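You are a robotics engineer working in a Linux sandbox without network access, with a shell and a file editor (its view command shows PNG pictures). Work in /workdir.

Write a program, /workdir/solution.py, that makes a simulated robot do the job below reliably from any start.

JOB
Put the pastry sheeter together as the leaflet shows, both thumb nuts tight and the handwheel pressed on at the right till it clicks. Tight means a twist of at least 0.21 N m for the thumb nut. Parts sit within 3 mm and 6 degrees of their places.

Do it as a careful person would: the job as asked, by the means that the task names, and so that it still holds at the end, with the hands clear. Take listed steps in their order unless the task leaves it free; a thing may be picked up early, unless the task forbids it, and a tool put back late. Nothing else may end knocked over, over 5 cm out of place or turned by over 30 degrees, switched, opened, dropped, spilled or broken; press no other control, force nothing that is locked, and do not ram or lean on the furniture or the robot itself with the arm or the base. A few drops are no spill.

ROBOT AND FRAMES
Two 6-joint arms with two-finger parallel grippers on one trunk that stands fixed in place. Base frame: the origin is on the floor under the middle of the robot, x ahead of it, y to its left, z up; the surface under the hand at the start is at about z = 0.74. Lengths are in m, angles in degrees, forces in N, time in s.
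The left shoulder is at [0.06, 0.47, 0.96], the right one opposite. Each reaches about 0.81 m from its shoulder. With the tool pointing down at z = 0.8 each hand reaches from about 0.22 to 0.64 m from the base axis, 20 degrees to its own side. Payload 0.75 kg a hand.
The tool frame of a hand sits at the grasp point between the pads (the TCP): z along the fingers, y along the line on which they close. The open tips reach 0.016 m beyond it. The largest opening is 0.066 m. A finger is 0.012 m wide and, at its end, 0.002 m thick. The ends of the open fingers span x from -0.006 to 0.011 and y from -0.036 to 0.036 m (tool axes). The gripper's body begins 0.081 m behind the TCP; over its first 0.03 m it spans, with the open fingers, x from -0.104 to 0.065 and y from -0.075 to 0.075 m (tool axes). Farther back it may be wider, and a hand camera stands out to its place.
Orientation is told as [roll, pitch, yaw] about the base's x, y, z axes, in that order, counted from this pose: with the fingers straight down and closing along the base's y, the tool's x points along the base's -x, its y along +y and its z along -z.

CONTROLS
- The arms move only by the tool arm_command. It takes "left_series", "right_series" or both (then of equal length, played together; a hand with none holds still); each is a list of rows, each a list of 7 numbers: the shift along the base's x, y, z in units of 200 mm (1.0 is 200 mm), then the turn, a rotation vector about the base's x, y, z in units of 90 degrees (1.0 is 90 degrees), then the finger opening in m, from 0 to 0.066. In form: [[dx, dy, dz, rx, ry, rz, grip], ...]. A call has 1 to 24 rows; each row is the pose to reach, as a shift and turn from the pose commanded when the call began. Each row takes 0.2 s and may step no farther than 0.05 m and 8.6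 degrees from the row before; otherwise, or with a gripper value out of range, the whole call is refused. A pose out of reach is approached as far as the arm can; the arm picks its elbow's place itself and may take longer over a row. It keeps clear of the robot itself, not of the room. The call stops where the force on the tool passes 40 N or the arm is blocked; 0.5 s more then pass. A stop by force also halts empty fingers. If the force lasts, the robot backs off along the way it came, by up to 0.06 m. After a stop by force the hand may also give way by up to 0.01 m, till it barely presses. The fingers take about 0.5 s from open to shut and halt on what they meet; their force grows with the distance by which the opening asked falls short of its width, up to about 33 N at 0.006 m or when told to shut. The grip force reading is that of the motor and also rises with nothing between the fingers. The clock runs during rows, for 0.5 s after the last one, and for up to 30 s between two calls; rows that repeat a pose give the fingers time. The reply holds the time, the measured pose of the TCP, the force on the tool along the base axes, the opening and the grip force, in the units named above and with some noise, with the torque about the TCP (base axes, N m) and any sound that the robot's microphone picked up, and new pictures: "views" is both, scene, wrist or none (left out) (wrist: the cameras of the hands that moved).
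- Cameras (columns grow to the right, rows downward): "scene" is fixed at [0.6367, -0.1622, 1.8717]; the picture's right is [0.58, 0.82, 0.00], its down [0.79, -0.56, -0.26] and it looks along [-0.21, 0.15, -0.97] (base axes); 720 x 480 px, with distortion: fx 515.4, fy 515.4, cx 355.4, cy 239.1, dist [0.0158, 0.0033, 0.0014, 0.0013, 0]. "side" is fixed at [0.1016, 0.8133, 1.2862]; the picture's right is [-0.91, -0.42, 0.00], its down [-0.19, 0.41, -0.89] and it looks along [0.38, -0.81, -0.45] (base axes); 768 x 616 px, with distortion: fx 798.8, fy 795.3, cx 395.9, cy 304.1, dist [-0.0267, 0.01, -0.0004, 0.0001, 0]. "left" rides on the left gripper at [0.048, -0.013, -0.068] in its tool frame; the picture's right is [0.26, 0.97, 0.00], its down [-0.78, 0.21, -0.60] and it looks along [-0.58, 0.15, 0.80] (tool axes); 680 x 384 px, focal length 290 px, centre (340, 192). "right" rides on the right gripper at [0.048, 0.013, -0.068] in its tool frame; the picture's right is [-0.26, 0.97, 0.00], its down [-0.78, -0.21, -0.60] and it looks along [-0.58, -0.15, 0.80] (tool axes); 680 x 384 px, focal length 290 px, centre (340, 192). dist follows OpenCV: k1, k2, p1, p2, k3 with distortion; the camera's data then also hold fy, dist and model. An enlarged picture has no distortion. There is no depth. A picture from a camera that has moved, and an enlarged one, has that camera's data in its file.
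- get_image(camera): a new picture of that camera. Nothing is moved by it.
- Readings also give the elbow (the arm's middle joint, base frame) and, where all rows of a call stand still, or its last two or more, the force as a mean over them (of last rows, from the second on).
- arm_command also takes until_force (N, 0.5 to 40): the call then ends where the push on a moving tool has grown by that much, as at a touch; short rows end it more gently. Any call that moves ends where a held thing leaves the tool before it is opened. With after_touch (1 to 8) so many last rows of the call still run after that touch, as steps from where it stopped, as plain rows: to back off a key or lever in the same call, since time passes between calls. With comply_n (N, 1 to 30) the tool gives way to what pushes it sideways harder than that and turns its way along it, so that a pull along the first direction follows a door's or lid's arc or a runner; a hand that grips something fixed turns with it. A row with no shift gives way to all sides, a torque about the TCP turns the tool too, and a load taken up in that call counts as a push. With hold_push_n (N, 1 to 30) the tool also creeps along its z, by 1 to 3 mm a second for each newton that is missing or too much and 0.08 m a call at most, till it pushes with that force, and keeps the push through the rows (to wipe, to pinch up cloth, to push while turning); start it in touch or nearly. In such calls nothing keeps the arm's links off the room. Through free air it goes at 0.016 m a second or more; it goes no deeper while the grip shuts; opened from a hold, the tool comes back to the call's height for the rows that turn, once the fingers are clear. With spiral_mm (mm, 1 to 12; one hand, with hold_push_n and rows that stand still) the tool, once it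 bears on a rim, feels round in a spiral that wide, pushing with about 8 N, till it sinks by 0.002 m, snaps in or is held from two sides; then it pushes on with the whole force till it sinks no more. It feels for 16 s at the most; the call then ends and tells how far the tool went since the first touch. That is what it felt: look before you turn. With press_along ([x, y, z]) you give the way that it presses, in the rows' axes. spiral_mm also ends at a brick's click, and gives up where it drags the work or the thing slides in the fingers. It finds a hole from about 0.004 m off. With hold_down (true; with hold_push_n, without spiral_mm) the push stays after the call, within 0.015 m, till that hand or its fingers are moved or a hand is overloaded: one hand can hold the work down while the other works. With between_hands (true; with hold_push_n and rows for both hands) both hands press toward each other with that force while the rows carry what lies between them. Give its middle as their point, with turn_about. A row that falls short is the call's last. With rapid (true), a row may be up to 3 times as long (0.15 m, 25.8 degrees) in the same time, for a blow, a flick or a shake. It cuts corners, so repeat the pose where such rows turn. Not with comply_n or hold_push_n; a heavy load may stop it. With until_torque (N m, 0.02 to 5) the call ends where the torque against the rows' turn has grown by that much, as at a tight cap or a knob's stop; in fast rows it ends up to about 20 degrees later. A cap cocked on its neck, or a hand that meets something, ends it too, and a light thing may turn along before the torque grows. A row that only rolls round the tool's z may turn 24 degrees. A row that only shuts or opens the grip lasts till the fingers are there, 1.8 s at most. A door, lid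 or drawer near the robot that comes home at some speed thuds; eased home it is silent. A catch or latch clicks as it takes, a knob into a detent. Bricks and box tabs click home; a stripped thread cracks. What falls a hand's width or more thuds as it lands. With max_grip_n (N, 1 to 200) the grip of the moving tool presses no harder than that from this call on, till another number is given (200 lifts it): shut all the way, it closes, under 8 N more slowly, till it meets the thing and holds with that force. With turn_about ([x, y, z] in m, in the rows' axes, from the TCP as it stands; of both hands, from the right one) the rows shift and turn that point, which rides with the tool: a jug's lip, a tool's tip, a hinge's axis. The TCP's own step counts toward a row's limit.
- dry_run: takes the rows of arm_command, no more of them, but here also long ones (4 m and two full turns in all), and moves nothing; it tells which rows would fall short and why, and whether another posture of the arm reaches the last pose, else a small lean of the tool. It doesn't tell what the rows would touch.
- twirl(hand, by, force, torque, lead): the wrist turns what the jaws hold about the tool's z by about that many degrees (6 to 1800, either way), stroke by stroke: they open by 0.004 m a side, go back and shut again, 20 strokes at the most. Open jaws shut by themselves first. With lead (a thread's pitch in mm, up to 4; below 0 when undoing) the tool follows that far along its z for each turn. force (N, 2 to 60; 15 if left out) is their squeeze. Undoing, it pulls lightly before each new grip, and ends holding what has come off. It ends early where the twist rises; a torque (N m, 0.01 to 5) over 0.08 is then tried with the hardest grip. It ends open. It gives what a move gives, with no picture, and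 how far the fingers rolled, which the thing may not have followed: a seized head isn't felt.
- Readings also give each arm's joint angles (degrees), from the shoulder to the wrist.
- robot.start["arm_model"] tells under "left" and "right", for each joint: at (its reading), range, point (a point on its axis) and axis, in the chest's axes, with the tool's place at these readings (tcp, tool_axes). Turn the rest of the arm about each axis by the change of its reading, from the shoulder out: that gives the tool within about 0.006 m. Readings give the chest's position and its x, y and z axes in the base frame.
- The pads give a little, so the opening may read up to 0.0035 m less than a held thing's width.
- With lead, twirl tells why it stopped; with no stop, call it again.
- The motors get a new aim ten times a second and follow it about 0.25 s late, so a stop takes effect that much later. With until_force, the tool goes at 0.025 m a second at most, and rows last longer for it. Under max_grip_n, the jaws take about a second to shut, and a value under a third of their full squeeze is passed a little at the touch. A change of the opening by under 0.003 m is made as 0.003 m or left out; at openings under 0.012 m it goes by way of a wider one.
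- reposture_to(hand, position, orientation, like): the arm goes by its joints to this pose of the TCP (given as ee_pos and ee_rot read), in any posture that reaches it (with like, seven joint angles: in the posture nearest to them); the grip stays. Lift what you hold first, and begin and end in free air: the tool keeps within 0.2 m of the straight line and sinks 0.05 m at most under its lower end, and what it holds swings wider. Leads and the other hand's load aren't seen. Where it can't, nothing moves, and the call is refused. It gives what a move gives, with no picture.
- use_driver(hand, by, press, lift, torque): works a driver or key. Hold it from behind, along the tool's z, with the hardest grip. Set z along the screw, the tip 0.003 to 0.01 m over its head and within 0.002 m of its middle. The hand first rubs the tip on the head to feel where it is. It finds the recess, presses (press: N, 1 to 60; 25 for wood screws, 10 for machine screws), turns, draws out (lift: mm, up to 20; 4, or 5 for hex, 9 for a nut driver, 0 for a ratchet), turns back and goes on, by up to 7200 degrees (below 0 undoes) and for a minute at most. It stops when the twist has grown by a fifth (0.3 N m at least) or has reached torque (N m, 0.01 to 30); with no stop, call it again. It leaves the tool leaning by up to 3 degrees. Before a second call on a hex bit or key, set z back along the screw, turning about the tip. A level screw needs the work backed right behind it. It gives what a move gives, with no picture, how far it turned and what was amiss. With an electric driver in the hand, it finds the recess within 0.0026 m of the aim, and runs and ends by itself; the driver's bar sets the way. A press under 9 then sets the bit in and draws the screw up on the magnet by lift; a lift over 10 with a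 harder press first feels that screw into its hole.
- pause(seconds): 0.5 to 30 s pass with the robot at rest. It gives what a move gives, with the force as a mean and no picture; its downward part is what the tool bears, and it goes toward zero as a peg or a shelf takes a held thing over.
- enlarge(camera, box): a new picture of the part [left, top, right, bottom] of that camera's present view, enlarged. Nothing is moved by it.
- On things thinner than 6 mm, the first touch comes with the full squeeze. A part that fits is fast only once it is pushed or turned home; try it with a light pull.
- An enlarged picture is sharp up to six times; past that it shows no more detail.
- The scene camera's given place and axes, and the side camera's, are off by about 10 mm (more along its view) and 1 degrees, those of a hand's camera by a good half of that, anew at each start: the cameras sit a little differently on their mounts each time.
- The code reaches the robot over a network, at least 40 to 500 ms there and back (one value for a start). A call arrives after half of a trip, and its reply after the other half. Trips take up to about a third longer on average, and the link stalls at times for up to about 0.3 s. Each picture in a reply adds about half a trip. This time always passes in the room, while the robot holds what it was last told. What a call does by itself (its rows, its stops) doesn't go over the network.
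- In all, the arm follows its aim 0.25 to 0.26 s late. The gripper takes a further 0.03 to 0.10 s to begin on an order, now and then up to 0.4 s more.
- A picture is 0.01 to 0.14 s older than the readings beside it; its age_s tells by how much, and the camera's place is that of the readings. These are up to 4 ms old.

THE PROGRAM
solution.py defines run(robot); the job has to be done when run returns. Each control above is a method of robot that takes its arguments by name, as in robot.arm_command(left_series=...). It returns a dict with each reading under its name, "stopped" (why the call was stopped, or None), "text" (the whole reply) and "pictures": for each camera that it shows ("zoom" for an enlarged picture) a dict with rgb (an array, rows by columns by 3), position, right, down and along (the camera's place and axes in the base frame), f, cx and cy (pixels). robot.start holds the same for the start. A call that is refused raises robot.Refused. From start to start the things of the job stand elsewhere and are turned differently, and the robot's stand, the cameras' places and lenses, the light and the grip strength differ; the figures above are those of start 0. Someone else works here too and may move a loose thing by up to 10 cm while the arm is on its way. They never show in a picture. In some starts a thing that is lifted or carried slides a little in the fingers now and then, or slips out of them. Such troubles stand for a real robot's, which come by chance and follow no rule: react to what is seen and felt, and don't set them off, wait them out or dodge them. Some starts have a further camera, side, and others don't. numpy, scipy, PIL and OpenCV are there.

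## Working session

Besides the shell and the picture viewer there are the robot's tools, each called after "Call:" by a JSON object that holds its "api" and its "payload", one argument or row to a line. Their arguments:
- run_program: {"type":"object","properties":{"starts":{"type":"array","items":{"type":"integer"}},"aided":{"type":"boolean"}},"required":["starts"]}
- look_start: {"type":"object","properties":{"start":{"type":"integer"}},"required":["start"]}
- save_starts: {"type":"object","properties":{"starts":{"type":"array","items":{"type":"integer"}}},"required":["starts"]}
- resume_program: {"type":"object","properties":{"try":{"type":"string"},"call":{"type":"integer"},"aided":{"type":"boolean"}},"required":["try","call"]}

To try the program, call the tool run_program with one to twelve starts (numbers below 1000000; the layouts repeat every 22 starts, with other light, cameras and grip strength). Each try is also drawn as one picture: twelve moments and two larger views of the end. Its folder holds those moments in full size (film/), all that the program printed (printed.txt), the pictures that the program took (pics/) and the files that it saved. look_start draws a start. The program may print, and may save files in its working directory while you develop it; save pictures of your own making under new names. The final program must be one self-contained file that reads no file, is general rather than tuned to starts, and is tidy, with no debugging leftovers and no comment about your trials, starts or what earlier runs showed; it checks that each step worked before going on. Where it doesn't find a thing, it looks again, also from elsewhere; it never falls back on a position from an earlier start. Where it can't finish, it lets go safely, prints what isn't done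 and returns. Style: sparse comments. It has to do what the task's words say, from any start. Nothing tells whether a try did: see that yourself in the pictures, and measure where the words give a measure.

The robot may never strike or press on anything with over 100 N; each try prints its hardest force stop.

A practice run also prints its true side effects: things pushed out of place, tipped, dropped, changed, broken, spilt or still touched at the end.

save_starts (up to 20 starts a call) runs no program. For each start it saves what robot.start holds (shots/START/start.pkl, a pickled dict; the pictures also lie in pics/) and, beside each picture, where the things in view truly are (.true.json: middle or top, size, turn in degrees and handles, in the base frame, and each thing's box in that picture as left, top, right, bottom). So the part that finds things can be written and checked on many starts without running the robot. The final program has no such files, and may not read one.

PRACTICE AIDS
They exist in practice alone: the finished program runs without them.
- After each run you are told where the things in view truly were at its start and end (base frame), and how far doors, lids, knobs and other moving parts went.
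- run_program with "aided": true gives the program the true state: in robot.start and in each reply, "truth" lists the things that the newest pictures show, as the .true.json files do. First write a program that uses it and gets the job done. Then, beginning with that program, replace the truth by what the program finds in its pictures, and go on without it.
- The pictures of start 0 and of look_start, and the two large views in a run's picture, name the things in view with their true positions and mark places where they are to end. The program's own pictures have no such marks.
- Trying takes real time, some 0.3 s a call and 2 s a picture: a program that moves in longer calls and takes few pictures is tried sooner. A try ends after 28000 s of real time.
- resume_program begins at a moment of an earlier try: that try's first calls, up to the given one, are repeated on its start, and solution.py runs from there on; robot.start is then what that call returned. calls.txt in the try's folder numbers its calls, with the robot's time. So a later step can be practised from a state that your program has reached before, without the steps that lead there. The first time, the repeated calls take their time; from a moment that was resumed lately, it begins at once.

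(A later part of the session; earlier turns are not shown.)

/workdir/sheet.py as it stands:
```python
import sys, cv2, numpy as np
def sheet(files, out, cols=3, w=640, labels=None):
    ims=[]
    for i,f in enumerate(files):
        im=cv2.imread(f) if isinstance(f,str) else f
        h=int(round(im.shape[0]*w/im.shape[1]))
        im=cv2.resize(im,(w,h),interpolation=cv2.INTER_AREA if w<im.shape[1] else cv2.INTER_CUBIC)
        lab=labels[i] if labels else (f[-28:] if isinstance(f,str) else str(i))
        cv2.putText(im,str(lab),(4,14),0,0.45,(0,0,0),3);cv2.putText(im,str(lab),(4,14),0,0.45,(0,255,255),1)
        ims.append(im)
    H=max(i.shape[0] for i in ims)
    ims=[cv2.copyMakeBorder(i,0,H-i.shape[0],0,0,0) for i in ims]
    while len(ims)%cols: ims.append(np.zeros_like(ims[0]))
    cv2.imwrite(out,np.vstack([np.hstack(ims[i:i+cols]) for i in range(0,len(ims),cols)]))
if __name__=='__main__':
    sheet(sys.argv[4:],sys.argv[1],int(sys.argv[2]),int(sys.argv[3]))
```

View /workdir/v/a.png

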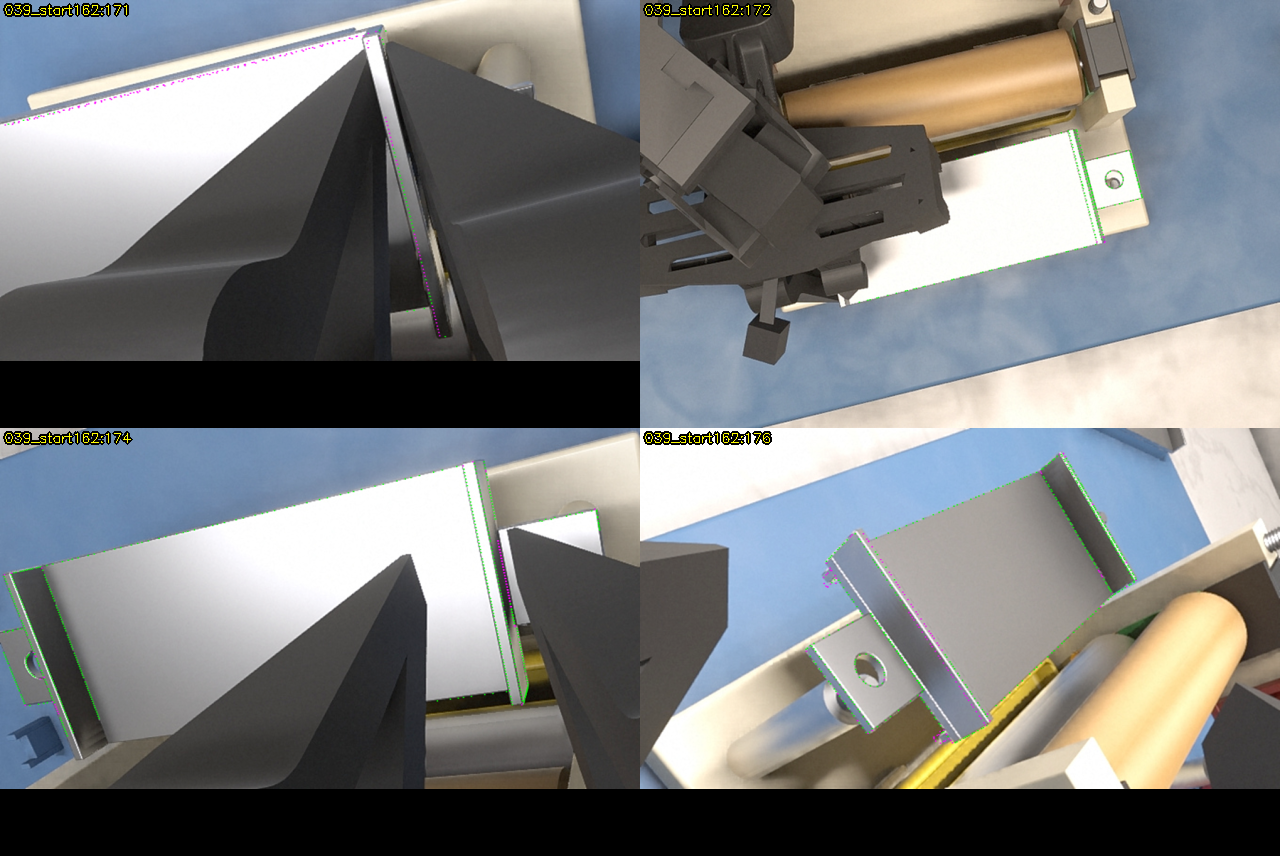

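```bash
cd /workdir; cat src/85_plan.py
```

```text
# ---------------------------------------------------------------- choosing grasps

HOVER, REGRASP = 0.045, 7.0
CRAMPED = [16, 5, 1.2, 0.2, 0]


def backed_off(tools):
    """Tool poses drawn back from a grasp, half along the fingers and half upwards."""
    tools = np.array(tools)
    tools[..., :3, 3] += HOVER * unit(Z - tools[..., :3, 2])
    return tools


def room(terrain, T, width):
    """How cramped the open hand is at T and on its way there, and the opening that suits."""
    out = backed_off(T)[:3, 3] - T[:3, 3]
    best, shut = (np.inf, 0), apply(T, hand_points(width)[:2 * len(FINGER_POINTS)])
    for spare, penalty in ((13 * MM, 0), (6 * MM, 0.7)):
        opening = min(width + spare, WIDE)
        if best[0] > penalty:
            hand = apply(T, hand_points(opening))
            gaps = terrain.headroom(np.vstack([hand, shut, hand[::2] + 0.25 * out, hand[1::2] + 0.6 * out]))
            if gaps[0] > -2.5 * MM and terrain.clearance(np.vstack([hand[-len(PALM_POINTS):], hand[::2] + out])) > 2:
                best = min(best, (CRAMPED[(gaps >= 0).sum()] + penalty, opening))
    return best


def blindness(arm, kind, grasp):
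    """How uncertain the hand's camera leaves the ends of a part that is held by this grasp."""
    if arm not in grasp.doubts:
        fingers = Body(finger_shape(grasp.width), inv(arm.model.mount), margin=2.5 * MM)
        shot = Shot(grasp.T @ arm.model.mount, [arm.view], [fingers])
        P, t = shot.visible(arm.view, Body(kind.shape, pose()), (), 3)
        keep = arm.view.contains(arm.view.project(apply(inv(shot.T), P)), 15)
        sight = P[keep] - shot.T[:3, 3]
        g = unit(np.cross(t[keep], sight)) * arm.view.f / norm(sight, axis=1, keepdims=True)
        J = np.hstack([g, np.cross(P[keep], g)]) / 3
        covariance = np.linalg.inv(J.T @ J + gripped(pose(), grasp.T, 1))
        slopes = [lever(pose(), end)[:3] for end in kind.ends]
        grasp.doubts[arm] = np.sqrt(max(np.linalg.eigvalsh(A @ covariance @ A.T)[-1] for A in slopes))
    return grasp.doubts[arm]


class Station:
    """A pose of a part, and what it costs each arm to hold it there by each grasp.

    The costs leave out the obstacles until refine has been called. A part that is let go there settles at then."""

    def __init__(self, kind, T, grasps, arms, seat=None, askew=0.8, then=None):
        self.grasps, self.arms, self.seat, self.exact, self.then = grasps, arms, seat, False, then or self
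        poses = T @ (seat.turns if seat else kind.twins)
        tools = poses[:, None] @ np.array([g.T for g in grasps])
        sideways = np.array([bool(seat) and abs(g.T[2, 1]) > 0.9 and kind.long and g.width > 0.04 for g in grasps])
        twin, self.index = np.nonzero((tools[..., 2, 2] < -0.25) & (np.abs(tools[..., 2, 1]) < askew) | sideways)
        tools = tools[twin, self.index]
        floor = 0 if T[2, 3] > 0 and beyond_mat(T[:3, 3])[0] < -0.05 else BENCH
        above = (tools[:, 2, :3] @ HAND_CORNERS.T).min(1) + tools[:, 2, 3] > floor
        self.poses, self.tools, self.index = poses[twin[above]], tools[above], self.index[above]
        stops = [self.tools, backed_off(self.tools)]
        if seat:
            stops[1] = pose(-seat.way * (seat.gates[0] + 0.02)) @ self.tools
        self.strain = np.full((len(arms), len(self.tools)), np.inf)
        if len(self.tools):
            lean = (np.arccos(np.clip(-self.tools[:, 2, 2], -1, 1)) / (45 * DEG)) ** 2
            for i, arm in enumerate(arms):
                self.strain[i] = arm.postures(np.vstack(stops), kind.weight)[1].reshape(len(stops), -1).max(0)
            self.strain = self.strain * (1 if seat else 0.6) + 0.4 * lean + (seat.awkwardness(self.poses) if seat else 0)
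        self.openings, self.releases = np.zeros((2, len(self.tools)))
        self._tabulate()

    def _tabulate(self):
        self.costs = np.full((len(self.arms), len(self.grasps)), np.inf)
        for costs, strain in zip(self.costs, self.strain):
            np.minimum.at(costs, self.index, strain)

    def refine(self, terrain, failures=()):
        for arm, tool in failures:
            alike = np.abs(np.einsum('nij,ij->nj', self.tools[:, :3, 1:3], tool[:3, 1:3])).min(1)
            self.strain[self.arms.index(arm)] += 4 * alike ** 12
        rises = np.unique(np.array([0.1, 0.5, 1]) * self.seat.drop) if self.seat else [0]
        for k in np.flatnonzero(np.isfinite(self.strain).any(0)):
            best = np.inf
            for rise in rises:
                if best > 100 * rise:
                    T = moved(self.tools[k], -self.seat.way * rise) if rise else self.tools[k]
                    cost, opening = room(terrain, T, self.grasps[self.index[k]].width)
                    if cost + 100 * rise < best:
                        best, self.openings[k], self.releases[k] = cost + 100 * rise, opening, rise
            for strain, arm in zip(self.strain, self.arms):
                strain[k] += best if terrain.clearance(arm.forearm(self.tools[k])) == 4 else np.inf
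                if self.seat and self.seat.kind.long and np.isfinite(strain[k]):
                    strain[k] += 0.7 * np.log(max(blindness(arm, self.seat.kind, self.grasps[self.index[k]]) / MM, 1)) ** 2
        self.exact = True
        self._tabulate()
        return self

    def hold(self, arm, grasp):
        k = np.where(self.index == grasp, self.strain[arm], np.inf).argmin()
        return Hold(self.poses[k], self.tools[k], self.openings[k], self.releases[k], self.seat)


class Hold:
    """Where a part is taken or left, how wide the fingers open there, and how early they let go."""

    def __init__(self, T, tool, opening, release, seat):
        self.T, self.tool, self.opening, self.release, self.seat = T, tool, opening, release, seat


class Move:
    """The first leg of a route, along which a part is taken and left at holds in turn."""

    def __init__(self, arm, grasp, holds, cost, drop=0.0):
        self.arm, self.grasp, self.holds, self.cost, self.drop = arm, grasp, holds, cost, drop
        self.start, self.end = holds[:2]


def set_down_poses(place, part, ignore):
    """Poses in which the part can be left in its holder or on free stretches of the mat, where both arms get near."""
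    kind, cell = part.kind, 5
    yield from kind.racked
    free = Terrain(place.bodies(part, *ignore) + [LEAFLET] + place.reserved).heights[1, ::cell, ::cell] < 0
    spare = cv2.distanceTransform(free.astype(np.uint8), cv2.DIST_L2, 5) * cell * MM
    xy = (np.mgrid[:free.shape[0], :free.shape[1]].transpose(1, 2, 0) * cell + CORNER) * MM
    inside = np.minimum(xy - np.array([MAT_X[0], MAT_Y[0]]) * MM, np.array([MAT_X[1], MAT_Y[1]]) * MM - xy).min(-1)
    spare[inside < (0.006 if kind.small else -0.02)] = 0
    far = np.array([norm(xy - arm.shoulder[:2], axis=-1) for arm in place.arms])
    rests = kind.rests[:3] if kind.small else kind.rests[:1]
    for heading in [h for rest in rests for h in kind.headings(rest, 12)]:
        foot = np.zeros((61, 61), np.uint8)
        foot[tuple(np.round(apply(heading, kind.skin)[:, :2] / (cell * MM)).astype(int).T + 30)] = 1
        gap = np.minimum(cv2.erode(spare, foot), 0.045)
        vacant = (gap > 0.009) & (inside > 0.02)
        for rating, count, apart in ((far.max(0) - 2 * gap, 7, 0.035), (np.abs(far - 0.5).min(0) - 3 * gap, 4, 0.12)):
            for _ in range(count):
                if vacant.any():
                    spot = xy[vacant][rating[vacant].argmin()]
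                    vacant &= norm(xy - spot, axis=-1) > apart
                    yield pose([*spot, 0]) @ heading


def plan(place, part, seat, holder=None, ignore=(), drop=0.0):
    """The next move that brings the part towards its seat, by way of the mat if need be, or None.

    Without a seat the part is only put aside, drop above the mat. With a holder it is in that arm's hand already."""
    kind, arms, terrain = part.kind, place.arms, place.terrain(part, *ignore)
    grasps = kind.grasps + ([Grasp(inv(holder.load.T), holder.width, 0)] if holder else [])
    grip, never = np.array([g.cost for g in grasps]), np.full((len(arms), len(grasps)), np.inf)
    goal = seat and Station(kind, seat.T, grasps, arms, seat).refine(terrain, seat.failures)
    if holder:
        start, first = None, never.copy()
        first[arms.index(holder), -1] = 0
    else:
        start = Station(kind, part.T, grasps, arms).refine(terrain, part.failures)
        first = start.costs + grip
    spots = []
    if np.isfinite(first).any() and (not goal or (first + goal.costs).min() > first.min() + (grip + goal.costs).min() + REGRASP):
        leans = kind.leans if (holder.tool @ part.T if holder else part.T)[2, 2] < 0.5 else []
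        for T in set_down_poses(place, part, ignore):
            level = Station(kind, moved(T, drop * Z), grasps, arms, askew=0.6 if drop else 0.2 if goal else 0.3)
            spots += [level] + [Station(kind, T @ lean, grasps, arms, askew=0.6, then=level) for lean in leans]
    while True:
        leaving = np.array([s.costs for s in spots] + [never])
        taking = np.array([s.then.costs for s in spots] + [never]) + grip
        to_go, lying = [goal.costs if goal else never], []
        for _ in range(3):
            lying.append((taking + (to_go[-1] if goal else 0)).min((1, 2)) + REGRASP)
            to_go.append(np.minimum(to_go[-1], (leaving + lying[-1][:, None, None]).min(0)))
        total = first + to_go[-1]
        if np.isinf(total.min()):
            return None
        arm, grasp = held = np.unravel_index(total.argmin(), total.shape)
        route = [(start, held)]
        for k in (2, 1, 0):
            if to_go[k + 1][held] < to_go[k][held]:
                spot = (leaving[:, held[0], held[1]] + lying[k]).argmin()
                route.append((spots[spot], held))
                held = np.unravel_index((taking[spot] + (to_go[k] if goal else 0)).argmin(), total.shape)
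                route.append((spots[spot].then, held))
        if all(station.exact for station, _ in route[1:]):
            holds = [station and station.hold(*how) for station, how in route + [(goal, held)]]
            move = Move(arms[arm], grasps[grasp], holds, total.min(), drop)
            log(f' plan {seat.label if seat else kind.name + " aside"}: {move.arm.side} g{grasp} w{move.grasp.width/MM:.0f} cost {move.cost:.1f} via {len(route) // 2}', [round(float(s.costs[h]), 1) for s, h in route + [(goal, held)] if s], #DBG
                'tilt', [round(np.degrees(np.arccos(-(h.T @ move.grasp.T)[2, 2]))) for h in (move.start, move.end) if h], #DBG
                f'open {move.end.opening/MM:.0f} rel {move.end.release/MM:.0f}', tell(move.end.T) if route[1:] else '') #DBG
            return move
        for spot, _ in route[1:]:
            if not spot.exact:
                spot.refine(terrain)


def make_room(place, part, seat, limit):
    """A loose part that bars a route cheaper than limit, and the move that puts it aside."""
    others = [p for p in place.parts if not p.seat and p is not part and p.kind.holder is None]
    wanted = plan(place, part, seat, ignore=others)
    if wanted:
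        points = np.vstack([apply(h.tool, hand_points(h.opening)) for h in wanted.holds]
                           + [apply(h.T, part.kind.skin) for h in wanted.holds[1:-1:2]])
        others = [p for p in others if Terrain([p]).clearance(points[points[:, 2] > -5 * MM]) < 4]
        place.reserved = [Body(shape, T) for h in wanted.holds
                          for shape, T in ((part.shape, h.T), (PALM, h.tool), (finger_shape(WIDE), h.tool))]
        for other in others if wanted.cost + 3 * len(others) < limit else ():
            if move := plan(place, other, None):
                return other, move
    place.reserved = []
    return None, None


def pressing_pose(place, wheel):
    """The arm and its tool pose that set the shut fingertips on the middle of the wheel most stiffly."""
    angles = np.array(list(itertools.product(range(-45, 46, 15), range(35, 81, 5), range(0, 360, 15))))
    tools = np.tile(np.eye(4), (len(angles), 1, 1))
    tools[:, :3, :3] = Rotation.from_euler('ZXZ', angles, True).as_matrix() @ DOWN
    tools[:, :3, 3] = apply(wheel.T, -8 * MM * Y) - tools[:, :3, :3] @ TIP
    terrain, hand, best = place.terrain(wheel), hand_points(0), (np.inf, None, None)
    for arm in place.arms:
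        arm.fix = np.eye(4)
        costs = np.maximum(*(arm.postures(pose(y * Y) @ tools)[1] for y in (-0.05, 0.01))) + 4 * (1 - tools[:, 1, 2] ** 2)
        for k in np.argsort(costs):
            if costs[k] >= best[0]:
                break
            points = apply(tools[k], hand[hand[:, 2] < 8 * MM])
            level = min(terrain.clearance(points), (wheel.distance(points).min() > MARGINS).sum())
            if level and terrain.clearance(arm.forearm(tools[k])) == 4 and costs[k] + CRAMPED[level] < best[0]:
                best = costs[k] + CRAMPED[level], arm, tools[k]
                log(' pressing', arm.side, angles[k], f'{costs[k]:.1f} level {level}') #DBG
    if best[1] is None:
        raise Trouble('no hand can press on the handwheel')
    return best[1:]


def widest_stroke(place, nut, seat):
    """The arm and its tool poses that turn a seated nut farthest clockwise, leaning least."""
    terrain, best = place.terrain(nut), (-np.inf, None, None)
    for arm, tilt in itertools.product(place.arms, range(-60, 66, 5)):
        arm.fix = np.eye(4)
        grasp = at(0, 0, 12.5, turn(Y * tilt * DEG) @ DOWN) @ at(-3, 0, -10)
        tools = np.array([seat.T @ inv(spin) @ grasp for spin in spins(Z, 48)] * 2)
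        q, cost = arm.postures(tools)
        cost = np.maximum(cost, arm.postures(pose(0.03 * Z) @ tools)[1])
        for k in np.flatnonzero(cost[:48] < 4):
            if terrain.clearance(apply(tools[k], hand_points(0.042))) < 2 or terrain.clearance(arm.forearm(tools[k])) < 4:
                cost[k::48] = np.inf
        for first, count in itertools.product(range(48), range(8, 12)):
            run = slice(first, first + count)
            pace = np.abs(np.diff(q[run], axis=0)).max() / (7.5 * DEG)
            if cost[run].max() < 4 and pace < 2.5:
                rating = 4 * np.log(count) - cost[run].max() - pace - (tilt / 40) ** 2 - (tilt < 0)
                best = max(best, (rating, arm, tools[run]), key=lambda b: b[0])
    if best[1] is None:
        raise Trouble(f'no hand can turn the {seat.label}')
    log(f' stroke {best[1].side} {best[0]:.1f} n {len(best[2])} tilt', round(np.degrees(np.arccos(-best[2][0][2, 2]))), 'cam up', best[2][0][2, 0] > 0) #DBG
    return best[1:]
```

```bash
cd /workdir; for f in runs/03[2-9]_*/log.txt; do grep "plan back dough table.*via 0\|TROUBLE.*dough table" $f | grep -v "tilt \[[0-9]*\] " | sed "s/^.*\] *plan back dough table: /$(echo $f | cut -d/ -f2) /; s/via 0//; s/^\[.*TROUBLE/     TROUBLE/" | cut -c1-100; done; sed -n 140,314p src/40_parts.py
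```

```text
032_start66 right g160 w2 cost 7.4  [0.0, 5.1] tilt [10, 12] open 16 rel 1 
     TROUBLE the dough table has shifted in the fingers
032_start71 right g154 w2 cost 10.9  [0.3, 8.3] tilt [21, 23] open 16 rel 3 
032_start76 left g174 w2 cost 3.0  [0.1, 0.7] tilt [20, 20] open 16 rel 3 
032_start78 right g160 w2 cost 2.8  [0.0, 0.5] tilt [11, 10] open 16 rel 1 
032_start82 left g168 w2 cost 2.6  [0.0, 0.3] tilt [10, 10] open 16 rel 1 
     TROUBLE the dough table is no longer where it was
032_start85 right g154 w2 cost 12.2  [1.0, 8.9] tilt [21, 23] open 16 rel 3 
033_start101 right g57 w56 cost 9.1  [1.6, 7.0] tilt [46, 45] open 66 rel 3 
033_start101 right g96 w56 cost 10.9  [1.6, 7.8] tilt [46, 51] open 66 rel 1 
     TROUBLE the back dough table does not sit right
033_start101 left g18 w56 cost 2.0  [1.1, 0.8] tilt [27, 30] open 66 rel 1 
     TROUBLE the dough table has shifted in the fingers
033_start104 left g168 w2 cost 2.7  [0.0, 0.4] tilt [10, 10] open 16 rel 1 
033_start109 right g160 w2 cost 5.7  [0.0, 3.4] tilt [10, 12] open 16 rel 1 
033_start109 right g186 w2 cost 10.0  [0.5, 7.3] tilt [40, 41] open 16 rel 1 
033_start90 right g154 w2 cost 11.0  [0.2, 8.6] tilt [21, 23] open 16 rel 3 
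033_start92 right g161 w2 cost 2.9  [0.0, 0.6] tilt [10, 10] open 16 rel 3 
033_start93 right g154 w2 cost 10.8  [0.4, 8.3] tilt [20, 23] open 16 rel 3 
033_start94 right g154 w2 cost 9.6  [0.1, 7.3] tilt [20, 20] open 16 rel 3 
033_start94 left g174 w2 cost 4.4  [0.1, 2.0] tilt [20, 20] open 16 rel 1 
033_start95 right g160 w2 cost 3.5  [0.0, 1.3] tilt [10, 10] open 16 rel 1 
     TROUBLE the dough table is no longer where it was
033_start95 right g160 w2 cost 3.5  [0.0, 1.3] tilt [10, 10] open 16 rel 1 
033_start95 right g160 w2 cost 3.5  [0.0, 1.3] tilt [10, 10] open 16 rel 1 
033_start98 left g174 w2 cost 2.8  [0.1, 0.5] tilt [20, 20] open 16 rel 1 
034_start110 right g160 w2 cost 7.6  [0.0, 5.3] tilt [10, 12] open 16 rel 1 
034_start111 left g187 w2 cost 15.5  [1.5, 11.8] tilt [40, 41] open 16 rel 3 
034_start112 right g154 w2 cost 11.0  [0.1, 8.6] tilt [20, 23] open 16 rel 3 
     TROUBLE the dough table is no longer where it was
034_start112 right g154 w2 cost 11.0  [0.2, 8.6] tilt [20, 23] open 16 rel 3 
034_start117 right g160 w2 cost 3.5  [0.0, 1.3] tilt [10, 10] open 16 rel 1 
034_start118 right g154 w2 cost 21.5  [0.2, 19.1] tilt [20, 23] open 16 rel 3 
034_start118 right g154 w2 cost 21.5  [0.2, 19.1] tilt [20, 23] open 16 rel 3 
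034_start119 left g175 w2 cost 8.6  [0.1, 6.3] tilt [20, 21] open 16 rel 3 
     TROUBLE the dough table has shifted in the fingers
034_start121 right g154 w2 cost 12.0  [0.2, 9.6] tilt [20, 23] open 16 rel 3 
034_start123 right g154 w2 cost 10.3  [0.1, 8.0] tilt [20, 23] open 16 rel 3 
034_start130 right g160 w2 cost 2.7  [0.0, 0.4] tilt [10, 10] open 16 rel 1 
034_start131 right g160 w2 cost 5.8  [0.0, 3.6] tilt [10, 12] open 16 rel 1 
035_start135 right g160 w2 cost 2.8  [0.0, 0.6] tilt [10, 10] open 16 rel 1 
035_start136 right g161 w2 cost 2.9  [0.0, 0.6] tilt [10, 10] open 16 rel 3 
035_start137 right g154 w2 cost 11.2  [0.3, 8.7] tilt [20, 23] open 16 rel 3 
035_start138 right g154 w2 cost 9.7  [0.1, 7.4] tilt [20, 20] open 16 rel 3 
035_start142 left g174 w2 cost 2.9  [0.1, 0.5] tilt [20, 20] open 16 rel 1 
035_start144 right g160 w2 cost 2.6  [0.0, 0.4] tilt [10, 10] open 16 rel 1 
035_start146 right g160 w2 cost 2.6  [0.1, 0.3] tilt [10, 10] open 16 rel 1 
035_start147 right g160 w2 cost 4.1  [0.0, 1.8] tilt [10, 10] open 16 rel 1 
035_start148 left g168 w2 cost 2.7  [0.0, 0.4] tilt [10, 10] open 16 rel 1 
035_start149 right g160 w2 cost 6.3  [0.2, 3.8] tilt [11, 12] open 16 rel 1 
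035_start150 right g154 w2 cost 14.1  [0.1, 11.7] tilt [20, 23] open 16 rel 3 
035_start151 right g154 w2 cost 11.7  [0.7, 8.8] tilt [20, 23] open 16 rel 3 
036_start139 right g160 w2 cost 3.5  [0.0, 1.2] tilt [10, 10] open 16 rel 1 
036_start141 left g175 w2 cost 8.6  [0.1, 6.3] tilt [20, 21] open 16 rel 3 
036_start143 right g154 w2 cost 11.3  [0.2, 8.9] tilt [20, 23] open 16 rel 3 
036_start145 right g154 w2 cost 10.8  [0.1, 8.5] tilt [20, 23] open 16 rel 3 
     TROUBLE the dough table is no longer where it was
036_start154 right g160 w2 cost 7.5  [0.0, 5.2] tilt [10, 12] open 16 rel 1 
     TROUBLE the dough table is no longer where it was
036_start154 right g160 w2 cost 7.3  [0.0, 5.0] tilt [10, 12] open 16 rel 1 
036_start155 left g187 w2 cost 16.2  [1.5, 12.4] tilt [40, 41] open 16 rel 3 
036_start156 right g154 w2 cost 10.9  [0.1, 8.5] tilt [20, 23] open 16 rel 3 
036_start156 right g154 w2 cost 14.8  [0.1, 12.5] tilt [20, 23] open 16 rel 3 
036_start168 right g167 w2 cost 2.6  [0.0, 0.4] tilt [1, 0] open 16 rel 1 
036_start172 right g154 w2 cost 13.8  [0.2, 11.4] tilt [20, 23] open 16 rel 3 
039_start157 right g160 w2 cost 3.1  [0.0, 0.8] tilt [10, 10] open 16 rel 1 
039_start157 right g161 w2 cost 3.3  [0.0, 1.0] tilt [10, 10] open 16 rel 3 
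039_start158 right g161 w2 cost 2.8  [0.0, 0.6] tilt [10, 10] open 16 rel 3 
039_start159 right g154 w2 cost 11.5  [0.3, 9.0] tilt [20, 23] open 16 rel 3 
039_start160 right g154 w2 cost 9.7  [0.1, 7.3] tilt [20, 20] open 16 rel 3 
039_start161 right g160 w2 cost 3.5  [0.0, 1.2] tilt [10, 10] open 16 rel 1 
039_start162 right g154 w2 cost 19.8  [0.2, 17.4] tilt [20, 23] open 16 rel 3 
     TROUBLE the back dough table does not sit right
     TROUBLE the back dough table does not enter
039_start162 left g193 w2 cost 19.7  [0.5, 17.0] tilt [50, 51] open 16 rel 6 
039_start163 left g175 w2 cost 8.5  [0.1, 6.2] tilt [20, 21] open 16 rel 3 
039_start164 left g174 w2 cost 2.8  [0.1, 0.5] tilt [20, 20] open 16 rel 1 
039_start169 right g160 w2 cost 3.9  [0.0, 1.6] tilt [10, 10] open 16 rel 1 
039_start174 right g160 w2 cost 2.6  [0.0, 0.3] tilt [10, 10] open 16 rel 1 
039_start175 right g160 w2 cost 5.8  [0.0, 3.5] tilt [10, 12] open 16 rel 1 
039_start190 right g167 w2 cost 2.7  [0.0, 0.4] tilt [1, 0] open 16 rel 1 

    def rest(self, down):
        R = swing(unit(down), -Z)
        return pose(-R @ self.shape.centre * [1, 1, 0] - (self.shape.vertices @ R.T)[:, 2].min() * Z, R)

    def lean_on(self, edge, angle):
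        """Adds the poses, tipped up over an edge of its foot, from which it falls on its feet."""
        tipped = self.rest(unit(edge) * np.sin(angle * DEG) - Z * np.cos(angle * DEG))
        self.leans += list(self.twins @ moved(tipped, edge * MM * (1 - np.cos(angle * DEG))))

    def attitudes(self):
        """Rests with every side down, some 20 degrees apart."""
        downs = [-Z]
        for down in unit(np.random.default_rng(0).normal(size=(1500, 3))):
            if (self.twins[:, :3, :3] @ down @ np.transpose(downs)).max() < np.cos(19 * DEG):
                downs.append(down)
        return [self.rest(down) for down in downs]

    def likeness(self, A, B):
        """The twin of pose A that is turned least from B, and that angle."""
        twins = A @ self.twins
        cosines = (np.einsum('nij,ij->n', twins[:, :3, :3], B[:3, :3]) - 1) / 2
        return twins[cosines.argmax()], np.arccos(np.clip(cosines.max(), -1, 1))

    def headings(self, rest, count):
        """The rest turned about the vertical in count steps, without those that look the same."""
        poses = []
        for spin in spins(Z, count):
            if not poses or self.likeness(spin @ rest, poses[0])[1] > np.pi / count:
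                poses.append(spin @ rest)
            else:
                break
        return poses

    def pinch(self, closing, width, places, tilts, depth=0.0, cost=0.0, down=-Z):
        """Adds grasps whose fingertips reach depth past one of the places. From short of it they feel for the ground."""
        for point, tilt, flip in itertools.product(places, tilts, SIDES):
            y, z = closing * flip, turn(closing * tilt * DEG) @ down
            x = np.cross(y, z)
            T = at(*(np.array(point) + (depth - 16) * z - 3 * x), np.column_stack([x, y, z]))
            points = hand_points((width + 5) * MM)
            if self.shape.distance(apply(T, np.vstack([points, points[::2] - 0.012 * Z]))).min() > 0.8 * MM:
                arm = np.array(point) * MM - self.shape.centre
                droop = self.weight * abs(np.cross(arm, closing)[2]) / 0.06
                self.grasps.append(Grasp(T, width * MM, cost + 15 * norm(arm) + droop ** 2, depth < 0))
        return self


class Part(Body):
    def __init__(self, kind, T):
        super().__init__(kind.shape, T, kind.name)
        self.kind, self.seat, self.parting, self.score = kind, None, None, 0
        self.failures, self.tries, self.missed = [], 0, False

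    @property
    def level(self):
        return np.abs(self.T[2, :3]).max() > np.cos(3 * DEG)


class Grasp:
    def __init__(self, T, width, cost, groping=False):
        self.T, self.width, self.cost, self.groping, self.doubts = T, width, cost, groping, {}


def make_kinds():
    around, leaning, halves = range(-180, 180, 15), range(-60, 61, 15), spins(Z, 2)
    kinds = []
    for name, colour, height, notch, levels in (('lower bearing', 'warm', 26.7, 14.3, (9,)),
                                                ('gap block', 'green', 41, 28.5, (13, 22)),
                                                ('top block', 'black', 26.8, None, (11, 17))):
        block = Kind(name, colour, block_shape(height, notch), halves, (-Z, Y, X, Z))
        block.pinch(Y, 20.7, [(x, 0, z) for x in (-5, 0, 5) for z in levels], around)
        kinds.append(block.pinch(X, 33.9, [(0, 9, height * share) for share in (0.45, 0.7)], around, 3.5, cost=0.5))
    steel = Kind('steel roller', 'steel', roller_shape(True), spins(Y, 24), [-Z], at(10, 290, 22.6), 4.8)
    wood = Kind('wooden roller', 'warm', roller_shape(False),
                [a @ b for a in spins(Y, 24) for b in halves], [-Z], at(90, 290, 22.6), 3.2)
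    for roller, ahead in ((steel, 12), (wood, 20)):
        places = [(0, y, 0) for y in (-ahead, 0, ahead)]
        kinds.append(roller.pinch(X, 37, places, leaning, 8).pinch(X, 37.5, places, leaning, 4, cost=1))
    table = Kind('dough table', 'steel', table_shape(), halves, (-Z, Z, X), weight=1.4)
    table.pinch(X, 55.5, [(0, y, 8) for y in (0, -20, -40)], around, 2).lean_on(89 * Y, 68)
    for tilt in range(-60, 61, 10):
        table.pinch(Y, 2.5, [(x, -64.65, 14 + 5.2 * abs(np.sin(tilt * DEG))) for x in (-20, 0, 20)],
                    [tilt], cost=1)
    pan = Kind('flour pan', 'warm', pan_shape(), halves, (-Z, Z, X))
    pan.pinch(X, 44.8, [(0, 0, 9), (0, -20, 9)], around, 2.5)
    pan.pinch(X, 44.8, [(0, -35, 12), (0, -50, 12)], leaning, 2.5, cost=0.5)
    pan.pinch(X, 2.6, [(21.1, y, 8) for y in (-20, 0, 20)] + [(21.1, y, 9.5) for y in (-42, 42)], leaning, cost=1)
    pan.pinch(Y, 2.6, [(x, -73.5, 10) for x in (-8, 8)], (-45, 45), cost=RESCUE).lean_on(75 * Y, 68)
    pan.pinch(Z, 15.9, [(-19, 0, 8)], leaning, 5, RESCUE, X).lean_on(22 * X, 58)
    guard = Kind('finger guard', 'warm', Shape().box((-1.55, 1.55), (-79.6, 79.6), (-22.5, 22.5), 0.5).done(),
                 [a @ b for a in spins(Y, 2) for b in halves], [X, -Z], at(-170, 0, 22.5))
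    guard.pinch(X, 3.1, [(0, y, z) for y in (0, -12, -24, -36, -46) for z in (4, 10)], leaning)
    # The hand's camera has to see one end of the guard.
    guard.grasps = [g for g in guard.grasps if apply(inv(g.T), guard.ends - 0.01 * Z)[:, 0].max() < 0.037]
    guard.pinch(Z, 45, [(0, y, 0) for y in (0, 20, 40)], range(-45, 46, 15), -5, RESCUE, X).racked = [guard.holder]
    bridge = Kind('bridge plate', 'steel', bridge_shape(), halves, [-Z, (1, 0, 1.08)], at(-74.5, 290, 8.5), 3.2)
    bridge.pinch(X, 14, [(0, y, 13) for y in (0, -14)], leaning)
    bridge.pinch(Z, 5.8, [(-18, 0, 2.9)], leaning, 0, RESCUE, X).lean_on(30 * X, 58)
    nut = Kind('thumb nut', 'warm', nut_shape(), spins(Z, 24), (-Z, X, Z))
    nut.pinch(Y, 28.5, [(0, 0, 12)], range(-70, 71, 10), 3.5)
    nut.pinch(Y, 28.5, [(0, 0, 9)], range(-180, 180, 10), 3, cost=0.5)
    wheel = Kind('handwheel', 'warm', wheel_shape(), [pose()], [Y, (-0.38, -1, 0)], at(-147.6, -190, 38.2), 1.6)
    for tilt in around:
        wheel.pinch(Y, 14, [turn(Y * tilt * DEG) @ Z * 31], [tilt], 2)
    for spin in spins(Y, 12)[:6]:
        wheel.pinch(spin[:3, 0], 11.6, [(31, -23, 0)], leaning, 5, RESCUE, Y)
        wheel.pinch(spin[:3, 0], 22, [(0, 12.5, 0)], leaning, 1.5, RESCUE, -Y)
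    wheel.racked = [wheel.holder @ half @ spin for half in halves for spin in spins(Y, 12) if spin[2, 0] > -0.1]
    return {kind.name: kind for kind in kinds + [table, pan, guard, bridge, nut, wheel]}


class Seat:
    """A place in the sheeter.

    A part goes in along way, meets guides at the distances gates before the end and may slide
    the last drop. It halts short of the end if it then has to be screwed or pressed home.
    lean points to a guide that is taller than the one opposite; along free there are no guides.
    A part that goes in tilted is pushed by snug towards its low side."""

    def __init__(self, kind, label, T, gates, drop=0.0, short=0.0, way=-Z, turns=None, lean=0 * X, free=0 * X,
                 leeway=5, snug=0.0):
        self.kind, self.label, self.T, self.done, self.failures = kind, label, T, False, []
        self.gates, self.drop, self.short = np.atleast_1d(gates) * MM, drop * MM, short * MM
        self.way, self.lean, self.free, self.leeway, self.snug = way, lean * MM, free, leeway * DEG, snug * MM
        self.turns, self.screwed = kind.twins if turns is None else np.array(turns), short > 0 > way[2]
        self.axle = unit(turn_vector(self.turns[2, :3, :3])) if len(self.turns) >= 24 else 0 * X

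    def nearest(self, T):
        """The seated pose that is turned least from T."""
        home = self.kind.likeness(self.T, T)[0]
        if self.axle.any():
            home[:3, :3] = swing(T[:3, :3] @ self.axle, home[:3, :3] @ self.axle) @ T[:3, :3]
        return home

    def distance(self, T):
        """How far a part in pose T still has to go."""
        return (self.T[:3, 3] - T[:3, 3]) @ self.way

    def awkwardness(self, poses):
        """The cost of letting the part go in poses that lean away from the seat's."""
        axis = self.T[:3, :3].T @ self.way
        upright = self.kind.holder is None
        return upright * (np.arccos(np.minimum(poses[:, :3, :3] @ axis @ self.way, 1)) / self.leeway) ** 2


def make_seats(kinds):
    def pair(name, z, entry, drop):
        return [Seat(kinds[name], f'{side} {name}', at(0, 85 * j, z), entry, drop)
                for side, j in (('left', 1), ('right', -1))]

    def single(name, T, *rest, **more):
        return Seat(kinds[name], name, T, *rest, **more)

    def rocked(axis, pivot, angles):
        """Leaning poses from which a part falls into place."""
        return [a @ moved(pose(), np.r_[0, 0, 0, axis * angle * DEG], np.array(pivot) * MM) @ b
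                for angle in angles for a in spins(Z, 2 if angle else 1) for b in spins(Z, 2)]

    return [single('flour pan', at(0, 0, 15), (120, 6), 2.5, turns=rocked(Y, (22.4, 0, 1.5), (0, 7, 14, 21, 28)),
                   free=Y, leeway=11, snug=2),
            *pair('lower bearing', 40, 95, 18),
            single('steel roller', at(0, 0, 60.3), 21.5, 6),
            *pair('gap block', 66.7, 68, 18),
            single('wooden roller', at(0, 0, 101.2), 21.5, 6),
            *pair('top block', 107.7, 27, 12),
            *(Seat(kinds['dough table'], f'{side} dough table', at(x, 0, 65.1), 12, 6,
                   turns=rocked(X, (0, -78, 11), (0, 6, 12))) for side, x in (('back', 62), ('front', -62))),
            single('finger guard', at(-35.9, 0, 116.5), 30, 17, lean=X),
            single('bridge plate', at(0, 0, 135), 20, 6),
            Seat(kinds['thumb nut'], 'left thumb nut', at(-21, 85, 140.8), 14.3, short=7.3),
            Seat(kinds['thumb nut'], 'right thumb nut', at(21, -85, 140.8), 14.3, short=7.3),
            single('handwheel', at(0, -114.5, 60.3), 16.5, 5, 1, Y, spins(Y, 24))]
```

```bash
cd /workdir; ls runs/040_start1100/pics | grep -c png; ls runs/040_start1100/pics | grep png | tail -75 | tr '\n' ' '; echo; ls runs/040_start1108/pics | grep png | tail -70 | tr '\n' ' '
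```

```text
317
596_zoom.png 601_right.png 602_zoom.png 603_zoom.png 607_right.png 608_zoom.png 610_right.png 611_zoom.png 613_right.png 614_zoom.png 621_right.png 622_zoom.png 623_zoom.png 628_left.png 686_zoom.png 687_left.png 688_zoom.png 689_zoom.png 692_right.png 693_zoom.png 699_right.png 700_zoom.png 701_zoom.png 704_right.png 705_zoom.png 707_right.png 708_zoom.png 710_right.png 711_zoom.png 718_right.png 719_zoom.png 720_zoom.png 722_right.png 775_zoom.png 776_right.png 777_zoom.png 778_zoom.png 780_right.png 781_zoom.png 786_right.png 787_zoom.png 788_zoom.png 790_right.png 791_zoom.png 798_zoom.png 801_right.png 802_zoom.png 803_zoom.png 807_scene.png 808_zoom.png 809_zoom.png 810_zoom.png 813_right.png 814_zoom.png 815_zoom.png 819_right.png 820_zoom.png 821_zoom.png 824_right.png 825_zoom.png 826_zoom.png 829_right.png 830_zoom.png 831_zoom.png 835_right.png 836_zoom.png 837_zoom.png 842_right.png 843_zoom.png 844_zoom.png 848_right.png 849_zoom.png 850_zoom.png 853_right.png 854_zoom.png 
474_zoom.png 475_zoom.png 480_left.png 481_zoom.png 488_left.png 489_zoom.png 490_zoom.png 495_right.png 496_zoom.png 502_right.png 503_zoom.png 504_zoom.png 507_right.png 508_zoom.png 515_right.png 516_zoom.png 517_zoom.png 519_right.png 525_right.png 526_zoom.png 527_zoom.png 529_right.png 530_zoom.png 531_zoom.png 536_right.png 537_zoom.png 538_zoom.png 544_right.png 545_zoom.png 546_zoom.png 547_zoom.png 551_right.png 552_zoom.png 560_zoom.png 566_left.png 571_left.png 572_zoom.png 573_zoom.png 576_left.png 577_zoom.png 579_left.png 581_left.png 582_zoom.png 583_zoom.png 587_left.png 588_zoom.png 589_zoom.png 594_left.png 595_zoom.png 596_zoom.png 601_left.png 602_zoom.png 607_right.png 608_zoom.png 612_right.png 613_zoom.png 614_zoom.png 620_right.png 621_zoom.png 624_right.png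 625_zoom.png 628_right.png 629_zoom.png 632_right.png 633_zoom.png 636_right.png 637_zoom.png 640_right.png 641_zoom.png 645_right.png 
```

```bash
cd /workdir/runs/040_start1100/pics; python /workdir/sheet.py /workdir/v/a.png 4 330 776_right.png 780_right.png 786_right.png 787_zoom.png 790_right.png 791_zoom.png 798_zoom.png 801_right.png 807_scene.png 809_zoom.png 813_right.png 814_zoom.png; cd ../../040_start1108/pics;  python /workdir/sheet.py /workdir/v/b.png 4 330 529_right.png 536_right.png 544_right.png 546_zoom.png 551_right.png 560_zoom.png 566_left.png 571_left.png 576_left.png 581_left.png 587_left.png 594_left.png 601_left.png 607_right.png 612_right.png 620_right.png; sed -n 715,760p ../../040_start1100/calls.txt | awk '{printf "%s:%s ", $1,$4}'
```

```text
715:arm_command 716:enlarge 717:get_image 718:enlarge 719:enlarge 720:arm_command 721:get_image 722:enlarge 723:arm_command 724:arm_command 725:arm_command 726:arm_command 727:get_image 728:enlarge 729:enlarge 730:arm_command 731:get_image 732:enlarge 733:arm_command 734:arm_command 735:arm_command 736:arm_command 737:arm_command 738:arm_command 739:enlarge 740:arm_command 741:reposture_to 742:get_image 743:enlarge 744:enlarge 745:arm_command 746:arm_command 747:reposture_to 748:get_image 749:enlarge 750:enlarge 751:enlarge 752:arm_command 753:arm_command 754:get_image 755:enlarge 756:enlarge 757:arm_command 758:arm_command 759:reposture_to 760:get_image 
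```

View /workdir/v/a.png

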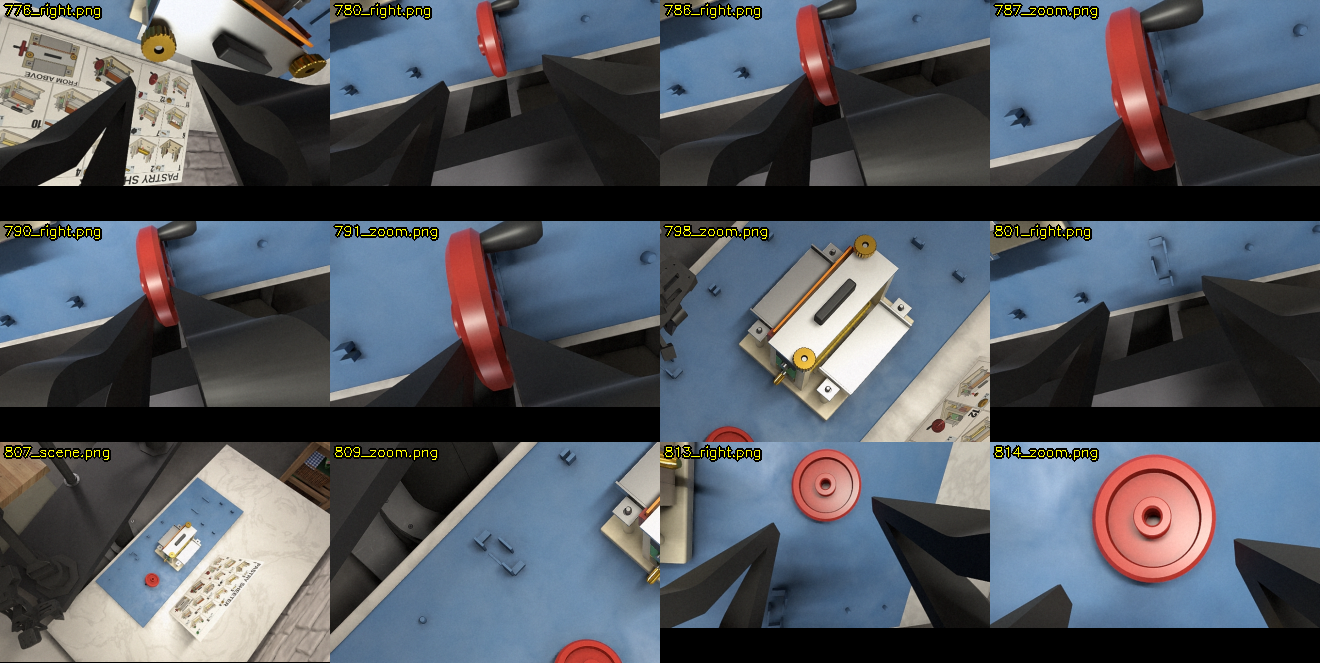

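View /workdir/v/b.png

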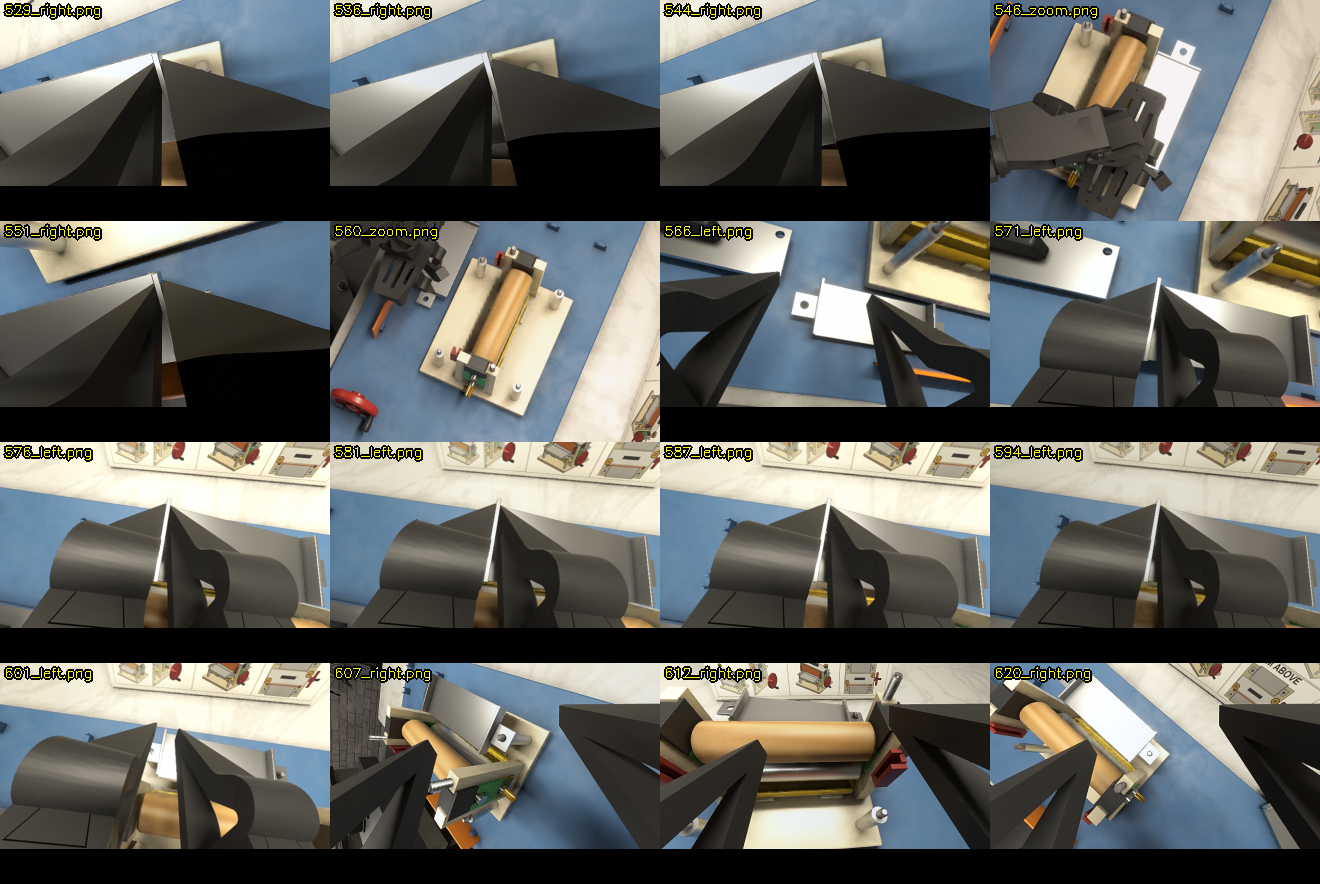

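```bash
cd /workdir; for f in runs/03[5-9]_*/log.txt; do grep "plan handwheel\|TROUBLE.*wheel" $f | sed "s/^.*\] *plan handwheel: //; s/^\[.*TROUBLE/TROUBLE/; s/right //; s/ open.*rel [0-9]*//; s/ w14//" | tr '\n' '|' | sed "s/^/$(echo $f | cut -d/ -f2 | cut -c10-) /" | cut -c1-220; echo; done | grep .; grep -n "plan handwheel" runs/03*_start{66,110}/log.txt | cut -c1-170
```

```text
135 g25 cost 4.4 via 0 [0.0, 4.0] tilt [0, 60] |g210 cost 4.1 via 0 [4.1] tilt [60] |
136 g42 w12 cost 9.1 via 0 [0.2, 0.2] tilt [30, 30] |g210 w12 cost 0.2 via 0 [0.2] tilt [30] |
137 g25 cost 5.1 via 0 [0.0, 4.6] tilt [1, 60] |g210 cost 5.0 via 0 [5.0] tilt [60] |
138 g25 cost 4.9 via 0 [0.0, 4.4] tilt [1, 60] |g210 cost 8.1 via 0 [8.1] tilt [60] |
142 g25 cost 4.5 via 0 [0.0, 4.0] tilt [1, 60] |g210 cost 3.4 via 0 [3.4] tilt [60] |
144 g42 w12 cost 9.1 via 0 [0.2, 0.2] tilt [30, 30] |g210 w12 cost 0.2 via 0 [0.2] tilt [29] |
146 g27 cost 7.7 via 0 [0.1, 7.1] tilt [16, 60] |g210 cost 7.8 via 0 [7.8] tilt [60] |
147 g25 cost 6.0 via 0 [0.0, 5.5] tilt [0, 60] |g210 cost 9.2 via 0 [9.2] tilt [60] |
148 g25 cost 4.5 via 0 [0.0, 4.0] tilt [0, 60] |g210 cost 3.7 via 0 [3.7] tilt [60] |
149 g25 cost 3.8 via 0 [0.0, 3.3] tilt [1, 60] |g210 cost 6.5 via 0 [6.5] tilt [60] |
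150 g25 cost 3.9 via 0 [0.0, 3.4] tilt [1, 60] |g210 cost 3.7 via 0 [3.7] tilt [60] |
151 g25 cost 5.4 via 0 [0.0, 4.9] tilt [1, 60] |g210 cost 4.9 via 0 [4.9] tilt [60] |
139 g24 cost 3.5 via 0 [0.0, 3.0] tilt [0, 45] |g210 cost 3.0 via 0 [3.0] tilt [46] |
141 g25 cost 4.7 via 0 [0.0, 4.2] tilt [1, 60] |g210 cost 7.9 via 0 [7.9] tilt [60] |
143 g25 cost 4.5 via 0 [0.0, 4.0] tilt [1, 60] |g210 cost 7.5 via 0 [7.5] tilt [60] |
145 g25 cost 4.1 via 0 [0.0, 3.6] tilt [1, 60] |g210 cost 3.7 via 0 [3.7] tilt [60] |
154 g25 cost 3.2 via 0 [0.0, 2.7] tilt [0, 60] |g210 cost 3.1 via 0 [3.1] tilt [60] |
155 g25 cost 3.8 via 0 [0.0, 3.3] tilt [1, 60] |g210 cost 3.6 via 0 [3.6] tilt [60] |
156 g25 cost 4.2 via 0 [0.0, 3.8] tilt [0, 60] |g210 cost 7.1 via 0 [7.1] tilt [60] |
168 g27 cost 8.2 via 0 [0.1, 7.7] tilt [16, 60] |g210 cost 8.1 via 0 [8.1] tilt [60] |
172 g24 cost 7.1 via 0 [0.0, 6.6] tilt [0, 45] |g210 cost 6.6 via 0 [6.6] tilt [45] |
157 g25 cost 5.0 via 0 [0.0, 4.5] tilt [1, 60] |g210 cost 8.3 via 0 [8.3] tilt [60] |
158 g42 w12 cost 9.1 via 0 [0.2, 0.2] tilt [30, 30] |g210 w12 cost 0.2 via 0 [0.2] tilt [30] |
159 g24 cost 3.4 via 0 [0.0, 2.9] tilt [0, 45] |g210 cost 2.9 via 0 [2.9] tilt [45] |
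160 g25 cost 4.9 via 0 [0.0, 4.4] tilt [0, 60] |g210 cost 7.6 via 0 [7.6] tilt [60] |
161 g25 cost 5.2 via 0 [0.0, 4.7] tilt [1, 60] |g210 cost 4.9 via 0 [4.9] tilt [60] |
162 g24 cost 3.3 via 0 [0.0, 2.8] tilt [0, 45] |g210 cost 2.8 via 0 [2.8] tilt [46] |
163 g25 cost 4.5 via 0 [0.0, 4.0] tilt [0, 60] |g210 cost 7.4 via 0 [7.4] tilt [60] |
164 g25 cost 4.5 via 0 [0.0, 4.0] tilt [1, 60] |g210 cost 7.6 via 0 [7.6] tilt [60] |
169 g25 cost 6.0 via 0 [0.0, 5.5] tilt [0, 60] |g210 cost 9.1 via 0 [9.1] tilt [60] |
174 g25 cost 5.6 via 0 [0.1, 5.0] tilt [1, 60] |g210 cost 7.0 via 0 [7.0] tilt [45] |
175 g25 cost 6.4 via 0 [0.0, 5.9] tilt [1, 60] |g210 cost 9.4 via 0 [9.4] tilt [60] |
190 g27 cost 8.2 via 0 [0.0, 7.6] tilt [16, 60] |g210 cost 8.0 via 0 [8.0] tilt [60] |
runs/032_start66/log.txt:511:[3093 c804 k266]  plan handwheel: right g25 w14 cost 3.9 via 0 [0.0, 3.4] tilt [0, 60] open 20 rel 5 
runs/032_start66/log.txt:519:[3119 c814 k269]  plan handwheel: right g42 w14 cost 6.9 via 0 [6.9] tilt [60] open 20 rel 2 
runs/034_start110/log.txt:448:[3164 c700 k223]  plan handwheel: right g25 w14 cost 3.9 via 0 [0.0, 3.4] tilt [1, 60] open 20 rel 5 
runs/034_start110/log.txt:456:[3188 c710 k226]  plan handwheel: right g210 w14 cost 6.9 via 0 [6.9] tilt [60] open 20 rel 2 
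```

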